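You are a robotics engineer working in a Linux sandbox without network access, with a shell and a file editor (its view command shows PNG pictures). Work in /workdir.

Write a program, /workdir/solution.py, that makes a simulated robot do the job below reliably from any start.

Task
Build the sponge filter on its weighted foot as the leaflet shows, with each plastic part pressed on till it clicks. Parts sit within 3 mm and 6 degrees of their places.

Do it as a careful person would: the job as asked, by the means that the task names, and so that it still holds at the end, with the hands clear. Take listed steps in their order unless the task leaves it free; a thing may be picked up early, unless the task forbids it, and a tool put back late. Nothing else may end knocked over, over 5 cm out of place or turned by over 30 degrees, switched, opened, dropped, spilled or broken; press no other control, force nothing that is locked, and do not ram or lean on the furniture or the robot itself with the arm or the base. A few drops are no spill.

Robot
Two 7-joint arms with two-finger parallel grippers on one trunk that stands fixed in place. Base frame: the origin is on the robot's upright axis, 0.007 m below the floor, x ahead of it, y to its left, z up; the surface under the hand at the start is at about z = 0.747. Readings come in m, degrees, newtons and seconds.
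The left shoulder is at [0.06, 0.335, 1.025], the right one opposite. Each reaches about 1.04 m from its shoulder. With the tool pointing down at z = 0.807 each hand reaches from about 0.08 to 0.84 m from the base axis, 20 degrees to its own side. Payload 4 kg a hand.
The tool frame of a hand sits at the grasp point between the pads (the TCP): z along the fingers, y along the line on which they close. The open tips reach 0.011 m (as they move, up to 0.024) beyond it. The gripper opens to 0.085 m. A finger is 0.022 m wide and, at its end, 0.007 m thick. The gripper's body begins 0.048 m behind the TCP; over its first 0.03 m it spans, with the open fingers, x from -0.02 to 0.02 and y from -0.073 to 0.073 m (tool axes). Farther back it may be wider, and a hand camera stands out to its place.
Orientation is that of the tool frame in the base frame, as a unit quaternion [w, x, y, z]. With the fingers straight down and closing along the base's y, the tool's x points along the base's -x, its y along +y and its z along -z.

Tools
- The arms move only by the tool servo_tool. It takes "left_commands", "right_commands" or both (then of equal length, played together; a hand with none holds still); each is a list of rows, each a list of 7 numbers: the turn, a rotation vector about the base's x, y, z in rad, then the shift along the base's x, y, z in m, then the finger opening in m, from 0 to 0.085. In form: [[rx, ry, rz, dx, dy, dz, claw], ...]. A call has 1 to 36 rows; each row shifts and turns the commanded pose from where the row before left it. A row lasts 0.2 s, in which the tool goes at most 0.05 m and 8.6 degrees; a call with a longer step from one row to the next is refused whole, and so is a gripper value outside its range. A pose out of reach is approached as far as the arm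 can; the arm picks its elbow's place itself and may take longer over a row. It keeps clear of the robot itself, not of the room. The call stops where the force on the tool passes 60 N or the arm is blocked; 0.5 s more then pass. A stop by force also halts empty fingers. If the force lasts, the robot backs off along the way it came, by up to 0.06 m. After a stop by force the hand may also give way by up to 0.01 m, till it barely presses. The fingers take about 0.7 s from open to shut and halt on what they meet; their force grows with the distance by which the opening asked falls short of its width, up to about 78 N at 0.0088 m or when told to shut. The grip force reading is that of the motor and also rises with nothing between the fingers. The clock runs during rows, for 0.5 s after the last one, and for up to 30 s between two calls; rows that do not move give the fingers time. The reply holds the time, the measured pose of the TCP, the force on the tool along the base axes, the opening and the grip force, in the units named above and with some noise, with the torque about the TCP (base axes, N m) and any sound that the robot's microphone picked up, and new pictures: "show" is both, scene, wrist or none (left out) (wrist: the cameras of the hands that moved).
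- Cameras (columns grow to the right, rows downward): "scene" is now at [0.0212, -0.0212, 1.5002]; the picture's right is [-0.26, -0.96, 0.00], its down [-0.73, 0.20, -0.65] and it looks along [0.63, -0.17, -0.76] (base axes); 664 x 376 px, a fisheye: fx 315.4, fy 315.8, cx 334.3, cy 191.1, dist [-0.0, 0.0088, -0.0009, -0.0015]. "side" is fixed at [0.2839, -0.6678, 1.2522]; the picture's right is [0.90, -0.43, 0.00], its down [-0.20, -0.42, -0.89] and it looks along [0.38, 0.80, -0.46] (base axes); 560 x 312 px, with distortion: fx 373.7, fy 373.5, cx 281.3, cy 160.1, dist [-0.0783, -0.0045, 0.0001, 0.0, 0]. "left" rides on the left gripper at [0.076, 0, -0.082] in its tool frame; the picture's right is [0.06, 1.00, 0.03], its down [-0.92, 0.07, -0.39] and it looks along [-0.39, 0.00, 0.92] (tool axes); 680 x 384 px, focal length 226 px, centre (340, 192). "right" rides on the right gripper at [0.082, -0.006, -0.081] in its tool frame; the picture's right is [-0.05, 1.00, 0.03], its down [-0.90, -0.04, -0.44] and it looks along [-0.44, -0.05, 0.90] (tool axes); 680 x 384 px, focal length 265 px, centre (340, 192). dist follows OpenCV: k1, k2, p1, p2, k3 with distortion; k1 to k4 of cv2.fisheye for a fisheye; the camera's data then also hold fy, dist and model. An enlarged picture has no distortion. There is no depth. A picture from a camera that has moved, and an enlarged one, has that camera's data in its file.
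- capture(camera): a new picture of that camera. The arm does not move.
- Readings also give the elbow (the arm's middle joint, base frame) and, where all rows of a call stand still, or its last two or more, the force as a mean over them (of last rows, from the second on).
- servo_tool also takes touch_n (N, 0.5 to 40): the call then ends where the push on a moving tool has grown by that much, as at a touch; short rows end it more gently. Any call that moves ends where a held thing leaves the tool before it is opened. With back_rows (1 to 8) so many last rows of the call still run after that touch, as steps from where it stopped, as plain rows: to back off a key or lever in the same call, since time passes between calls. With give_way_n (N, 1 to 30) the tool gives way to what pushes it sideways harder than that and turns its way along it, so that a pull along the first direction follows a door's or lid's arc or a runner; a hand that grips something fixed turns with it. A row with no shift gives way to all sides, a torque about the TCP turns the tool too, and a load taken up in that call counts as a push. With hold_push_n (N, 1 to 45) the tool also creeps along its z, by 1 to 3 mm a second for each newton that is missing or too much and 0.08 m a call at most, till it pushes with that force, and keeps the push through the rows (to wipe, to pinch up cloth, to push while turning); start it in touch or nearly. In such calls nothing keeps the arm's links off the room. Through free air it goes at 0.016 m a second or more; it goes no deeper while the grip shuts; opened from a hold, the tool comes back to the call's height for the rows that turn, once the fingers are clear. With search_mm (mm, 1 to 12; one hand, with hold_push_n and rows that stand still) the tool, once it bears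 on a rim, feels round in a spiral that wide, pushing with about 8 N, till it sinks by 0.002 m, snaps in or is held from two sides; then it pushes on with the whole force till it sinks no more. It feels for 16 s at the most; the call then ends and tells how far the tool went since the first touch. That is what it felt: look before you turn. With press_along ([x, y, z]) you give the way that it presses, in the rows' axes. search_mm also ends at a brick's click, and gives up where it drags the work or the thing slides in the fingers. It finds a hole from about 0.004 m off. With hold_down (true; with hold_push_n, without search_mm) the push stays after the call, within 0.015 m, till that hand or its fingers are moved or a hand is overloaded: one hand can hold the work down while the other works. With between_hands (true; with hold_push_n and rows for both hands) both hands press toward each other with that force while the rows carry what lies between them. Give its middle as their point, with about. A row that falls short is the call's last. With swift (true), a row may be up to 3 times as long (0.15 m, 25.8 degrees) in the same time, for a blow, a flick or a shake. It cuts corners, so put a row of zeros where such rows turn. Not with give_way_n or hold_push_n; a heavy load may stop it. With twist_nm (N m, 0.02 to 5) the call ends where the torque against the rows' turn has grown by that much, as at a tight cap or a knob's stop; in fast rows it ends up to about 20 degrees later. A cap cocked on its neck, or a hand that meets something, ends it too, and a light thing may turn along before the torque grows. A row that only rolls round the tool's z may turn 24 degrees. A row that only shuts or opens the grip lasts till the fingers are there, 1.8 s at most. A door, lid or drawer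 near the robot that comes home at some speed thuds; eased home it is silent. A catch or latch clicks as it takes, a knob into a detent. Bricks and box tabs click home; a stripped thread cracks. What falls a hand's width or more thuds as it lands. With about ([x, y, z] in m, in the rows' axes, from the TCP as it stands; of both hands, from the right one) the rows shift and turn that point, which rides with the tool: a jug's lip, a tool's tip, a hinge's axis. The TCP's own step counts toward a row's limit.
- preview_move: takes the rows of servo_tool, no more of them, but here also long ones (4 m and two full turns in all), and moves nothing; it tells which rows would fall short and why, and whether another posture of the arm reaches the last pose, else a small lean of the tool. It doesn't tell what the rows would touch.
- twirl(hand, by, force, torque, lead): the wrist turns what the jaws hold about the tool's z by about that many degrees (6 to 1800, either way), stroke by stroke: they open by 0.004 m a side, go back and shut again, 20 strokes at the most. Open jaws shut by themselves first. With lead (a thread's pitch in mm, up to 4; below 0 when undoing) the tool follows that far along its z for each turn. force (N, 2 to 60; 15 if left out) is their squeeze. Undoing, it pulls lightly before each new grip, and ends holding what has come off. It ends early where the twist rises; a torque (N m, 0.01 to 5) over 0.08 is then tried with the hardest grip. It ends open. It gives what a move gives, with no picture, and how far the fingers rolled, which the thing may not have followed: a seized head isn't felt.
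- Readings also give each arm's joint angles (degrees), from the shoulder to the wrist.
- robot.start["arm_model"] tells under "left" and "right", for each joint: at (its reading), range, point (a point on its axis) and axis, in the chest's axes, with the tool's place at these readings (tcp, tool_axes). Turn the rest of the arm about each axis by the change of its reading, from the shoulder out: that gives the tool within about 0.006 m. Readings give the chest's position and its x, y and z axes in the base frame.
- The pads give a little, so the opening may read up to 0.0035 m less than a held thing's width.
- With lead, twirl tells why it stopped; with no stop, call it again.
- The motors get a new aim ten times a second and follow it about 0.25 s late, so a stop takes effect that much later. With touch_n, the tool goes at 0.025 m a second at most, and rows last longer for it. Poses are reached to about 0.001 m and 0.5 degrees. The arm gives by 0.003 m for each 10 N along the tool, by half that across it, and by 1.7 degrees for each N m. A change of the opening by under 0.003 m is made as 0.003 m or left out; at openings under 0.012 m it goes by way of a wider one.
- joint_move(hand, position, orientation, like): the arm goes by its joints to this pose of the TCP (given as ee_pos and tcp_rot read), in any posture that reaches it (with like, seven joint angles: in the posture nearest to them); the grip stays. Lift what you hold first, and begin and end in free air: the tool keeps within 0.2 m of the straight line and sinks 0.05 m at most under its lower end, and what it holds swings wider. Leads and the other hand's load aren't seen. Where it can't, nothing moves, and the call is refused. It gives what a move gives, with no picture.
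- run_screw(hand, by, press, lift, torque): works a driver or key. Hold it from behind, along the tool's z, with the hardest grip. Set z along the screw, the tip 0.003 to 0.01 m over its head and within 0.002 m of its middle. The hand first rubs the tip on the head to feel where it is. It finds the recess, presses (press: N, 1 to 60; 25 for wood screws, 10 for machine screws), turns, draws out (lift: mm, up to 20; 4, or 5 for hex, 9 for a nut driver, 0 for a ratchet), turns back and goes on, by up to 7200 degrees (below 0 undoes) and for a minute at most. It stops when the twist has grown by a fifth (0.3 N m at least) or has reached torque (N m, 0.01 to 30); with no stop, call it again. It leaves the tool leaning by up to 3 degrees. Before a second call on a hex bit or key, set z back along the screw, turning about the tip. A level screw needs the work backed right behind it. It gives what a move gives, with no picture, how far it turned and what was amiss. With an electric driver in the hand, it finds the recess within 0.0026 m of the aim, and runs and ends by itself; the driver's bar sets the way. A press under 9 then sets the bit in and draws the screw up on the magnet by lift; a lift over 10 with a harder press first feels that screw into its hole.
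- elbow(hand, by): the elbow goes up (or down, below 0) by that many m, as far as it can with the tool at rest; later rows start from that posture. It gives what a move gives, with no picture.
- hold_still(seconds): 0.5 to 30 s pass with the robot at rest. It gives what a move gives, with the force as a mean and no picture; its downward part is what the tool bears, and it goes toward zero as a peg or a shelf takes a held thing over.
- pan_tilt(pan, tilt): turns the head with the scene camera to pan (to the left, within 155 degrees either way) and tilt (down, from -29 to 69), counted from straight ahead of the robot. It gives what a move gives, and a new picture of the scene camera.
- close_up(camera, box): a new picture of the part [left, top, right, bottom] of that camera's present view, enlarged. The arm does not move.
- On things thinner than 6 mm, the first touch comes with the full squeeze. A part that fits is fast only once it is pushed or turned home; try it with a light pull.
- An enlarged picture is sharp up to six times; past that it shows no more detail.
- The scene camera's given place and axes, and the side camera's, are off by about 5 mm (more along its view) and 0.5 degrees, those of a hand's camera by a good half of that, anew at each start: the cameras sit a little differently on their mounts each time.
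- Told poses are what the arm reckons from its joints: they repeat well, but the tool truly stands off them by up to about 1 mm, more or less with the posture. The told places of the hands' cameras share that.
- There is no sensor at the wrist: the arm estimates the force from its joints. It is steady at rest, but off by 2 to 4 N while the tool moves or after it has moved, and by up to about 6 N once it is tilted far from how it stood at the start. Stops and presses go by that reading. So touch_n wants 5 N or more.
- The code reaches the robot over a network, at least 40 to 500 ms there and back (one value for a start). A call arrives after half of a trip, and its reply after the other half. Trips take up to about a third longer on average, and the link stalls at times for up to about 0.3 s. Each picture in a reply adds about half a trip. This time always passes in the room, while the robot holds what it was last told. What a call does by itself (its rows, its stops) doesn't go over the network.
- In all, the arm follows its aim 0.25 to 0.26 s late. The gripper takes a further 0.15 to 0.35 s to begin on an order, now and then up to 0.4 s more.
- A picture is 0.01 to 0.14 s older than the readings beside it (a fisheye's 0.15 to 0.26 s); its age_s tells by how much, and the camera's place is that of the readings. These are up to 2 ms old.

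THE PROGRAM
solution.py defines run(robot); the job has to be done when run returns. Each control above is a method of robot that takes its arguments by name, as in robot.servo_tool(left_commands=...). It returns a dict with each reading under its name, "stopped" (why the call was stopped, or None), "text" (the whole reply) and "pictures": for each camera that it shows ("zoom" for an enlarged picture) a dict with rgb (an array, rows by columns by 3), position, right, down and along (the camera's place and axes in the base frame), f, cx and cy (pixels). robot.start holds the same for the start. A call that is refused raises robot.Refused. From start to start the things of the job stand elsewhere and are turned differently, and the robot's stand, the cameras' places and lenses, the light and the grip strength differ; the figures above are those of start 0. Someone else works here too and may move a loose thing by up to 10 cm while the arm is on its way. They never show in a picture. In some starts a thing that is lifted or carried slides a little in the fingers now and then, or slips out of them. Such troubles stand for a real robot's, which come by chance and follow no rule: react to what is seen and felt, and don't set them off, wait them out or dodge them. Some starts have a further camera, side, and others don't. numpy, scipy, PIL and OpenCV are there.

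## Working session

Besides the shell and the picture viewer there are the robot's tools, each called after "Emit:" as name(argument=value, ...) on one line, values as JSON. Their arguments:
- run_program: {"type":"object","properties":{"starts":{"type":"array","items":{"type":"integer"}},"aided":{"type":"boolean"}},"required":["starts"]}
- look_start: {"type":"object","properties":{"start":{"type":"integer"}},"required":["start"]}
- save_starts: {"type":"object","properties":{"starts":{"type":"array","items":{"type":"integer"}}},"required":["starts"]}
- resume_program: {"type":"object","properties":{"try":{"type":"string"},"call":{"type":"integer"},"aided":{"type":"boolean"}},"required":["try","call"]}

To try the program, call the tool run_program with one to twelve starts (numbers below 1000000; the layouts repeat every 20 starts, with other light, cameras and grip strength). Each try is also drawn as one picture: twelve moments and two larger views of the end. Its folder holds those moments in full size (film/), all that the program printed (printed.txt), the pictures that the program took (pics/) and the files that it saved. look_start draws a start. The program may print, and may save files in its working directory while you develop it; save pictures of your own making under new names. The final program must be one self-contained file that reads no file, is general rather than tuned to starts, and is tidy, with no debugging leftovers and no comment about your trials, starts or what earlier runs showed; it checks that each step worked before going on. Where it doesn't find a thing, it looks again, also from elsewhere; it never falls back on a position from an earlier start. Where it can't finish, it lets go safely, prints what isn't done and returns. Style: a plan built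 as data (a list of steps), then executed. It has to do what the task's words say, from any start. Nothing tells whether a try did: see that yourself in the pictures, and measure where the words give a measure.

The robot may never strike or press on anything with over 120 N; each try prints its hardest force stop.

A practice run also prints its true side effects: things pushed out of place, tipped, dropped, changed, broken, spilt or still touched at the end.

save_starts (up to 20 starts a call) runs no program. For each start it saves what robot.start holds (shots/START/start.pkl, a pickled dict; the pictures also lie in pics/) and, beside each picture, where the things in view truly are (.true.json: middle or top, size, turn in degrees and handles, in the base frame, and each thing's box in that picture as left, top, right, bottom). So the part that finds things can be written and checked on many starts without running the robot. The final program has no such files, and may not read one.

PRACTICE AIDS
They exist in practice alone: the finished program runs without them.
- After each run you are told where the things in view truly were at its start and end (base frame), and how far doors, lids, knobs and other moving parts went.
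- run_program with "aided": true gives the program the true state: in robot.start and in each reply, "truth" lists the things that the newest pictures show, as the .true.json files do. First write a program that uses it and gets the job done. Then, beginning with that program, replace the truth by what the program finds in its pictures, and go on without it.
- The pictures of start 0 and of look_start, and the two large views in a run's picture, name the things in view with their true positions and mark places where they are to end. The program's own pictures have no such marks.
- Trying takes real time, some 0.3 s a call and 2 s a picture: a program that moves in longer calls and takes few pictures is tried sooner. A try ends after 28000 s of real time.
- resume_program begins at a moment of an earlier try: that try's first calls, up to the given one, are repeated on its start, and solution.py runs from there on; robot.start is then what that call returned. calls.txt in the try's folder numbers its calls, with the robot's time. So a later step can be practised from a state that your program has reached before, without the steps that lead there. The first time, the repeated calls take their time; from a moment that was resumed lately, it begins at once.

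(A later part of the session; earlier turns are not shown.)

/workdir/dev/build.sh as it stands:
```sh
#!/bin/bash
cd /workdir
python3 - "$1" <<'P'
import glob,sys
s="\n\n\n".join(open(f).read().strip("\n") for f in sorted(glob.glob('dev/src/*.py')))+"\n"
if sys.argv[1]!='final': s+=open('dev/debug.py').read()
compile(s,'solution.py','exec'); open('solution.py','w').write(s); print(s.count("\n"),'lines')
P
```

Emit:
run_program(starts=[404,403], aided=true)

```text
start 404: the program ran to its end; ended at 1608 s after 968 calls; force stops 0; side effects: none; picture: runs/065_start404/film.png
truly, at the start (base frame, m): weighted filter foot middle [0.735, -0.23, 0.756], turned -132.0 degrees; ceramic ring middle [0.725, -0.108, 0.757], turned -152.0 degrees; coarse sponge middle [0.878, 0.041, 0.769], turned 111.0 degrees; fine sponge middle [0.679, 0.05, 0.763], turned -145.0 degrees; air stone middle [0.557, -0.513, 0.766], turned 72.0 degrees; slotted core middle [0.71, -0.509, 0.801], turned 107.0 degrees; sponge cap middle [0.709, -0.422, 0.772], turned 98.0 degrees; lift tube middle [0.611, -0.416, 0.761], turned -41.0 degrees; outlet spout middle [0.668, -0.538, 0.763], turned -176.0 degrees; air inlet middle [0.636, -0.348, 0.75], turned -11.0 degrees; tube board middle [0.672, -0.466, 0.75], turned -103.0 degrees; teal t-shirt middle [0.673, -0.742, 0.777], its own corners (two of the hem, then the upper outer ends) [[0.682, -0.806, 0.743], [0.649, -0.745, 0.743], [0.711, -0.642, 0.743], [0.717, -0.728, 0.743]], the middle of its top edge [0.698, -0.732, 0.818], 17% lying open
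truly, at the end (base frame, m): weighted filter foot middle [0.735, -0.23, 0.756], turned -132.0 degrees; ceramic ring middle [0.735, -0.23, 0.768], turned -129.0 degrees; coarse sponge middle [0.734, -0.23, 0.796], turned 120.0 degrees; fine sponge middle [0.734, -0.23, 0.828], turned -178.0 degrees; air stone middle [0.735, -0.23, 0.855], turned 56.0 degrees; slotted core middle [0.735, -0.23, 0.808], turned 159.0 degrees; sponge cap middle [0.735, -0.23, 0.864], turned 101.0 degrees; lift tube middle [0.735, -0.23, 0.903], turned -115.0 degrees; outlet spout middle [0.729, -0.226, 0.941], turned 140.0 degrees; air inlet middle [0.735, -0.23, 0.966], turned -129.0 degrees; tube board middle [0.672, -0.466, 0.75], turned -103.0 degrees
The slotted core is home.
The ceramic ring is home.
The coarse sponge is home.
The fine sponge is home.
The air stone is home.
The sponge cap is home.
The lift tube is home.
The outlet spout is home.
The air inlet is home.
The sponge filter is built.

start 403: the program ran to its end; ended at 1980 s after 1190 calls; force stops 0; side effects: none; picture: runs/065_start403/film.png
truly, at the start (base frame, m): weighted filter foot middle [0.64, 0.048, 0.755], turned -63.0 degrees; ceramic ring middle [0.602, 0.332, 0.76], turned 56.0 degrees; coarse sponge middle [0.798, 0.229, 0.768], turned -42.0 degrees; fine sponge middle [0.668, 0.274, 0.764], turned 89.0 degrees; air stone middle [0.621, -0.06, 0.765], turned -26.0 degrees; slotted core middle [0.715, -0.168, 0.8], turned -81.0 degrees; sponge cap middle [0.674, -0.086, 0.771], turned -67.0 degrees; lift tube middle [0.585, -0.234, 0.751], turned -85.0 degrees; outlet spout middle [0.592, -0.111, 0.762], turned 139.0 degrees; air inlet middle [0.776, -0.088, 0.749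], turned -115.0 degrees; sponge board middle [0.696, 0.277, 0.746], turned -85.0 degrees; tube board middle [0.638, -0.133, 0.75], turned -97.0 degrees; teal t-shirt middle [0.729, -0.433, 0.776], its own corners (two of the hem, then the upper outer ends) [[0.75, -0.494, 0.743], [0.706, -0.441, 0.743], [0.745, -0.328, 0.743], [0.769, -0.411, 0.742]], the middle of its top edge [0.751, -0.418, 0.818], 17% lying open
truly, at the end (base frame, m): weighted filter foot middle [0.64, 0.047, 0.755], turned -64.0 degrees; ceramic ring middle [0.64, 0.047, 0.767], turned 91.0 degrees; coarse sponge middle [0.64, 0.048, 0.795], turned -30.0 degrees; fine sponge middle [0.64, 0.048, 0.827], turned 105.0 degrees; air stone middle [0.64, 0.047, 0.854], turned -76.0 degrees; slotted core middle [0.64, 0.047, 0.807], turned -55.0 degrees; sponge cap middle [0.64, 0.047, 0.863], turned -113.0 degrees; lift tube middle [0.64, 0.047, 0.903], turned 24.0 degrees; outlet spout middle [0.645, 0.053, 0.941], turned 51.0 degrees; air inlet middle [0.64, 0.047, 0.966], turned -139.0 degrees
The slotted core is home.
The ceramic ring is home.
The coarse sponge is home.
The fine sponge is home.
The air stone is home.
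The sponge cap is home.
Setback: the lift tube is no longer where it was.
The lift tube is home.
The outlet spout does not click; the part under it is turned over.
The lift tube is home.
The outlet spout is home.
The air inlet is home.
The sponge filter is built.
```

```bash
cd /workdir && cp dev/final_059.py solution.py; for d in runs/065_*; do echo "## $d"; grep -E "sighting|SETBACK|=====|measured.*d[0-9]+|!|CRASH|END" $d/log.txt | grep -v "board\|snap" | sed -E 's/ +/ /g; s/\[ /[/g' | cut -c1-110; done
```

```text
## runs/065_start403
 48.4 hand sighting weighted foot 0.89 err[3.2 2.3 -1. ] tilt 0.0/0
 66.0 measured weighted foot 0.76 err[0.4 -0.9 0.6] tilt 0.1/0 1.8s d003
 81.0 ===== slotted core
 98.1 hand sighting slotted core 1.23 err[6.9 2.9 -3.9] tilt 0.0/0
 115.1 measured slotted core 0.72 err[0.6 -0.4 0.7] tilt 0.1/0 3.9s d006
 227.2 ===== ceramic ring
 264.1 hand sighting ceramic ring 0.25 err[-4.2 -448.2 3.1] tilt 15.0/0
 270.5 hand sighting ceramic ring 0.88 err[2.9 0.3 -3.9] tilt 0.0/0
 290.3 measured ceramic ring 0.77 err[0.6 -1.2 0.4] tilt 0.1/0 0.4s d017
 373.7 ===== coarse sponge
 410.2 hand sighting coarse sponge 0.26 err[-99.7 -564. 2.9] tilt 15.0/0
 416.6 hand sighting coarse sponge 1.14 err[6.5 -1.9 -3.9] tilt 0.0/0
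 431.6 measured coarse sponge 0.78 err[0.5 -0.6 0.9] tilt 0.2/0 0.5s d027
 544.9 ===== fine sponge
 580.3 hand sighting fine sponge 0.44 err[-79.4 -400.2 10.6] tilt 90.0/0
 598.7 measured fine sponge 0.22 NONE 4.8s d038
 610.1 hand sighting fine sponge 1.16 err[3.4 -0.9 -3.9] tilt 0.0/0
 630.9 measured fine sponge 0.84 err[0.5 -1.3 0.4] tilt 0.2/0 0.5s d039
 661.9 ! joint_move stopped (right hand): the held thing left the tool; the comm heard None
 740.2 ===== air stone
 774.9 hand sighting air stone 1.00 err[4.1 4. -3.9] tilt 0.0/0
 795.3 measured air stone 0.82 err[0.3 -0.6 0.3] tilt 0.2/0 0.5s d050
 885.2 ===== sponge cap
 919.0 hand sighting sponge cap 1.03 err[5.3 2.1 -3.9] tilt 0.0/0
 935.9 measured sponge cap 0.70 err[0.9 -0.8 0.7] tilt 0.2/0 3.8s d060
1050.2 ===== lift tube
1084.0 hand sighting lift tube 0.84 err[-0.2 -2.6 5.1] tilt 90.0/90
1106.9 measured lift tube 0.65 err[0.4 -1.2 0.4] tilt 89.8/90 2.5s d072
1126.6 SETBACK the lift tube is no longer where it was
1153.6 hand sighting lift tube 0.90 err[-0.1 -1.5 5.1] tilt 90.0/90
1172.2 measured lift tube 0.67 err[0.3 -1.5 -0.1] tilt 90.0/90 2.5s d078
1259.4 ===== outlet spout
1294.9 hand sighting outlet spout 1.06 err[7.8 -3. -2.4] tilt 90.0/90
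1317.5 measured outlet spout 0.74 err[5.7 -5.2 1.9] tilt 89.8/90 12.0s d088
1411.9 ! servo_tool stopped in row 2 (right hand): the arm was blocked; the comm heard None
1452.7 ! servo_tool stopped in row 2 (right hand): the arm was blocked; the comm heard None
1486.8 ! servo_tool stopped in row 2 (right hand): the arm was blocked; the comm heard None
1538.2 ===== lift tube
1586.0 ! servo_tool stopped in row 20 (right hand): the arm was blocked; the com heard pop
1646.9 ===== outlet spout
1682.6 hand sighting outlet spout 0.92 err[-2.8 -10.6 5.1] tilt 0.0/0
1700.0 measured outlet spout 0.64 err[-4. -6.7 0.3] tilt 0.3/0 9.8s d109
1815.2 ===== air inlet
1846.9 hand sighting air inlet 0.94 err[-2.5 -4.4 5.1] tilt 90.0/90
1864.1 measured air inlet 0.72 err[0.7 -1. 0.8] tilt 90.0/90 2.6s d120
1979.8 END real 2158 cpu 359
## runs/065_start404
 51.1 hand sighting weighted foot 0.81 err[1.8 -0.2 -2. ] tilt 0.0/0
 67.2 measured weighted foot 0.82 err[0.1 -0.2 0.8] tilt 0.1/0 1.8s d003
 77.0 ===== slotted core
 93.1 hand sighting slotted core 0.83 err[-2.8 6. -3.7] tilt 0.0/0
 110.1 measured slotted core 0.62 err[-1. 0.2 2.9] tilt 0.2/0 2.2s d006
 117.7 measured slotted core 0.70 err[-0.1 -0. 0.8] tilt 0.1/0 5.9s d007
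 167.8 SETBACK the filter is not where it was
 253.1 ===== ceramic ring
 289.5 hand sighting ceramic ring 0.61 err[-3.6 -1.7 7.3] tilt 15.0/12
 305.2 measured ceramic ring 0.68 err[-0.1 0.2 1.7] tilt 12.1/12 2.4s d019
 349.9 SETBACK the filter is not where it was
 414.0 SETBACK the ceramic ring catches on the rim
 497.7 ===== coarse sponge
 532.2 hand sighting coarse sponge 0.24 err[-155.2 -455.5 3.1] tilt 15.0/0
 537.3 hand sighting coarse sponge 0.21 err[-180.8 14. 6.8] tilt 90.0/0
 540.5 hand sighting coarse sponge 1.14 err[6.2 1.7 -3.7] tilt 0.0/0
 553.4 measured coarse sponge 0.83 err[0.5 0. 1.1] tilt 0.2/0 0.5s d035
 590.8 SETBACK the filter is not where it was
 661.5 ===== fine sponge
 695.6 hand sighting fine sponge 1.00 err[-2.2 -3.3 5.2] tilt 15.0/17
 714.6 measured fine sponge 0.90 err[0.3 -0. 1.5] tilt 16.8/17 0.8s d046
 757.7 SETBACK the filter is not where it was
 809.8 ! servo_tool stopped in row 1 (left hand): the held thing left the tool; heard None
 834.0 ===== air stone
 867.0 hand sighting air stone 1.08 err[1.1 -4.3 -3.7] tilt 0.0/0
 885.7 measured air stone 0.81 err[0.1 0. 0.9] tilt 0.1/0 0.5s d057
 925.8 SETBACK the filter is not where it was
 971.5 ===== sponge cap
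1003.8 hand sighting sponge cap 0.99 err[3.3 -3.7 -3.7] tilt 0.0/0
1021.3 measured sponge cap 0.69 err[-0. 0.1 0.8] tilt 0.1/0 3.6s d067
1062.8 SETBACK the filter is not where it was
1141.3 ===== lift tube
1174.9 hand sighting lift tube 0.90 err[2.3 -2.9 -3.7] tilt 90.0/90
1191.0 measured lift tube 0.70 err[0.1 -0.2 1.1] tilt 90.2/90 2.3s d078
1241.5 SETBACK the filter is not where it was
1289.4 ===== outlet spout
1325.6 hand sighting outlet spout 0.94 err[9.8 -3.8 -2.2] tilt 90.0/90
1343.7 measured outlet spout 0.73 err[6.6 0.4 2.3] tilt 89.9/90 7.1s d088
1392.7 SETBACK the filter is not where it was
1446.2 ===== air inlet
1482.7 hand sighting air inlet 0.91 err[-1.3 1.8 5.3] tilt 90.0/90
1498.0 measured air inlet 0.81 err[0.2 -0.2 1. ] tilt 90.0/90 1.0s d098
1539.0 SETBACK the filter is not where it was
1608.0 END real 1738 cpu 310
```

```bash
cd /workdir && dev/build.sh final && python3 dev/unused.py; cp solution.py dev/final_066.py; wc solution.py; diff <(cat dev/final_059.py) solution.py | head -300
```

```text
2210 lines
unused run 2195
unused local eye edges 174
2211 lines; over 120: 0 max 120
['        def is_open(a, b):', '        if is_open(0, 1):', '            shut = next((leg for leg in zip(chain, chain[1:]) if not is_open(*leg)), None)']
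  2210  12806 107973 solution.py
307a308
>         """A mask of those pieces of the shape that lie before the camera."""
309,311c310,313
<         for hull in shape.hulls:
<             pixels = np.round(np.clip(self.project(pose @ hull), -2e4, 2e4) * 16).astype(np.int32)
<             cv2.fillConvexPoly(mask, cv2.convexHull(pixels), 1, shift=4)
---
>         for corners in (pose @ hull for hull in shape.hulls):
>             if ((corners - self.camera.p) @ self.camera.z).min() > 0.01:
>                 pixels = np.round(np.clip(self.project(corners), -2e4, 2e4) * 16).astype(np.int32)
>                 cv2.fillConvexPoly(mask, cv2.convexHull(pixels), 1, shift=4)
522c524,525
<     Squeeze is by how much the opening asked falls short of its width when it is carried.
---
>     Squeeze is by how much the opening asked falls short of its width when it is carried. Circles are the radii (mm)
>     by which it can be told from above where its colour doesn't stand out.
531a535
>     circles: tuple = ()
555c559
<                  reversible=True, **traits)
---
>                  circles=(28.5, 13), reversible=True, **traits)
563c567
<              colour_within((-3, -0.35), (-0.14, 0.1), (-0.02, 0.22)), (UPRIGHT,))
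---
>              colour_within((-3, -0.35), (-0.14, 0.1), (-0.02, 0.22)), (UPRIGHT,), circles=(44,))
570c574
<               colour_within((-1.2, 0.4), (-0.7, -0.28), (0.16, 0.44)), (UPRIGHT, LYING), ((72, 0),),
---
>               colour_within((-1.2, 0.4), (-0.7, -0.28), (0.16, 0.56)), (UPRIGHT, LYING), ((72, 0),),
714,720c718,727
<     def circle_spots(self, thing):
<         """Pixels round which edges form a circle as wide as the thing."""
<         maps = edge_maps(blurred(self.chart.image, 1)[::2, ::2])
<         rim = np.round(circle(thing.shape.radius / (2 * MM), 0, 16)).astype(int)
<         response = np.mean([np.roll(grown(maps[k % 8], 1), (-v, -u), (0, 1)) for k, (u, v, _) in enumerate(rim)], 0)
<         return peaks(blurred(response, 0.7) * (depth_in(self.open) > 10)[::2, ::2],
<                      0.3, 0.7, thing.shape.radius / MM, 2)
---
>     @cached_property
>     def edges(self):
>         return [grown(edges, 1) for edges in edge_maps(blurred(self.chart.image, 1)[::2, ::2])]
> 
>     def circle_spots(self, radius, height):
>         """Pixels round which edges form a circle of this radius, at this height over the table."""
>         size = radius * self.chart.scale((self.level + height) * Z) / 2
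>         rim = np.round(circle(size, 0, 16)).astype(int)
>         response = np.mean([np.roll(self.edges[k % 8], (-v, -u), (0, 1)) for k, (u, v, _) in enumerate(rim)], 0)
>         return peaks(blurred(response, 0.7) * (depth_in(self.open) > 16)[::2, ::2], 0.3, 0.7, 2 * size, 3)
724,726c731,734
<         spots = self.colour_spots(thing)
<         if thing in (FOOT, *RINGS):
<             spots += [spot for spot in self.circle_spots(thing) if all(np.linalg.norm(spot - s) > 8 for s in spots)]
---
>         spots, rests = self.colour_spots(thing), thing.rests + thing.leans * (thing in RINGS)
>         for radius in thing.circles:
>             spots += [spot for spot in self.circle_spots(radius * MM, thing.shape.height)
>                       if all(np.linalg.norm(spot - other) > 8 for other in spots)]
728c736
<         found = [max((self.sighting(thing, rest, 2 * spot) for rest in thing.rests), key=score) for spot in spots]
---
>         found = [max((self.sighting(thing, rest, 2 * spot) for rest in rests), key=score) for spot in spots]
763c771
< CHANCE, LIKELY, SURE, CERTAIN = 0.25, 0.3, 0.4, 0.64
---
> CHANCE, LIKELY, SURE, CLEAR, CERTAIN = 0.25, 0.3, 0.4, 0.52, 0.64
961,962c969,981
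<     def measure(self, thing, pictures):
<         """Note a sighted thing's pose if pictures from several places show it surely. Tells the merit of the fit."""
---
>     def undisputed(self, thing, sightings):
>         """These sightings of the thing, less those at which a ring of another kind was sighted better."""
>         rivals = [(seen.score, seen.pose @ other.shape.middle)
>                   for other in RINGS if other is not thing for seen in self.sighted.get(other, [])[:1]]
>         return [seen for seen in sightings
>                 if all(score < seen.score or np.linalg.norm(seen.pose @ thing.shape.middle - middle) > 0.025
>                        for score, middle in rivals)]
> 
>     def measure(self, thing, pictures, least=SURE):
>         """Fit a sighted thing to pictures from several places, and note its pose unless the merit is under the least.
> 
>         Tells the merit.
>         """
964c983
<         if sure < (0.5 if thing is FOOT else SURE):
---
>         if sure < least:
1681,1683c1700,1701
<         """Find the leaflet, the foot and the table's height. Tells the order of the rings."""
<         scene = self.scene
<         if not scene.foot:
---
>         """Find the leaflet and the foot. Tells the order of the rings."""
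>         if not self.scene.foot:
1688,1694c1706
<             sighting = self.locate(FOOT)
<             scene.foot = Pose(p=scene.measured[FOOT].p)
<             scene.level = scene.foot.p[2]
<             scene.forget(FOOT)
<             if sighting.eye[0] < WORK_AREA[0][0]:
<                 seen = sighting.middle_when(FOOT, scene.foot.R, scene.level)
<                 self.head_correction = Pose(p=scene.foot @ FOOT.shape.middle - seen)
---
>             self.locate_foot()
1696c1708,1719
<         return read_ring_order(picture, scene.leaflet)
---
>         return read_ring_order(picture, self.scene.leaflet)
> 
>     def locate_foot(self):
>         """Measure the foot, and by it the table's height and how far off the head sees things."""
>         scene, sighting = self.scene, self.locate(FOOT)
>         foot = Pose(p=scene.measured[FOOT].p)
>         if sighting.eye[0] < WORK_AREA[0][0]:
>             if all(np.linalg.norm(again.pose.p - sighting.pose.p) > 5 * MM for again in self.survey()[FOOT]):
>                 raise Setback(f"the {FOOT.name} is no longer where it was")
>             self.head_correction = Pose(p=foot @ FOOT.shape.middle - sighting.middle_when(FOOT, foot.R, foot.p[2]))
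>         scene.foot, scene.level = foot, foot.p[2]
>         scene.forget(FOOT)
1722a1746,1754
>     def survey(self):
>         """Note from the head where all things seem to be. Gives their sightings."""
>         scene, view = self.scene, self.head_view()
>         tiles = [view.close_up(grid((0.4, 0.7, 1.0), tile, [scene.level])) for tile in HEAD_TILES]
>         table = TableMap(tiles, scene.level)
>         if scene.foot:
>             scene.follow_filter(table.chart)
>         return scene.take_in(table)
> 
1724c1756
<         """Sightings of the wanted thing: twice from the head, which notes all else too, then from the hands."""
---
>         """Sightings of the wanted thing: twice from the head, then from the hands."""
1727,1732c1759
<             view = self.head_view()
<             tiles = [view.close_up(grid((0.4, 0.7, 1.0), tile, [scene.level])) for tile in HEAD_TILES]
<             table = TableMap(tiles, scene.level)
<             if scene.foot:
<                 scene.follow_filter(table.chart)
<             yield scene.take_in(table)[wanted][:count]
---
>             yield from scene.undisputed(wanted, self.survey()[wanted])[:count]
1738c1765
<                 yield table.sightings(wanted)[:1]
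---
>                 yield from scene.undisputed(wanted, table.sightings(wanted))[:1]
1744c1771,1774
<         """Find the thing, and measure it and what stands near it. Gives the sighting that led to it."""
---
>         """Find the thing, and measure it and what stands near it. Gives the sighting that led to it.
> 
>         A thing that is moved between two pictures fits them poorly, so a poor fit is taken only at the second look.
>         """
1746,1754c1776,1785
<         for sightings in self.overviews(thing):
<             for sighting in sightings:
<                 if sighting.score > 0.35 and sum(np.linalg.norm(sighting.pose.p - place) < 0.03 for place in tried) < 2:
<                     tried.append(sighting.pose.p)
<                     if self.measure(thing, sighting):
<                         for other in scene.neighbours(thing, 0.06):
<                             if other not in scene.measured and scene.foot:
<                                 self.measure(other, scene.sighted[other][0])
<                         return sighting
---
>         for sighting in self.overviews(thing):
>             middle = sighting.pose @ thing.shape.middle
>             looks = sum(np.linalg.norm(middle - place) < 0.03 for place in tried)
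>             if sighting.score > 0.3 and looks < 2:
>                 tried.append(middle)
>                 if self.measure(thing, sighting, SURE if looks and scene.foot else CLEAR):
>                     for other in scene.neighbours(thing, 0.06):
>                         if other not in scene.measured and scene.foot:
>                             self.measure(other, scene.sighted[other][0])
>                     return sighting
1757c1788
<     def measure(self, thing, sighting):
---
>     def measure(self, thing, sighting, least=SURE):
1769c1800
<                 if apart and not LIKELY < scene.measure(thing, close_ups) < CERTAIN:
---
>                 if apart and not LIKELY < scene.measure(thing, close_ups, least) < CERTAIN:
1780c1811
<         """The pose of a part that the hand is about to take, as its camera now sees it."""
---
>         """The pose of a part that the hand is about to take. A sponge's pores lend some merit to any fit."""
1785c1816
<         if sure < LIKELY:
---
>         if sure < (CLEAR if part in SPONGES else LIKELY):
```

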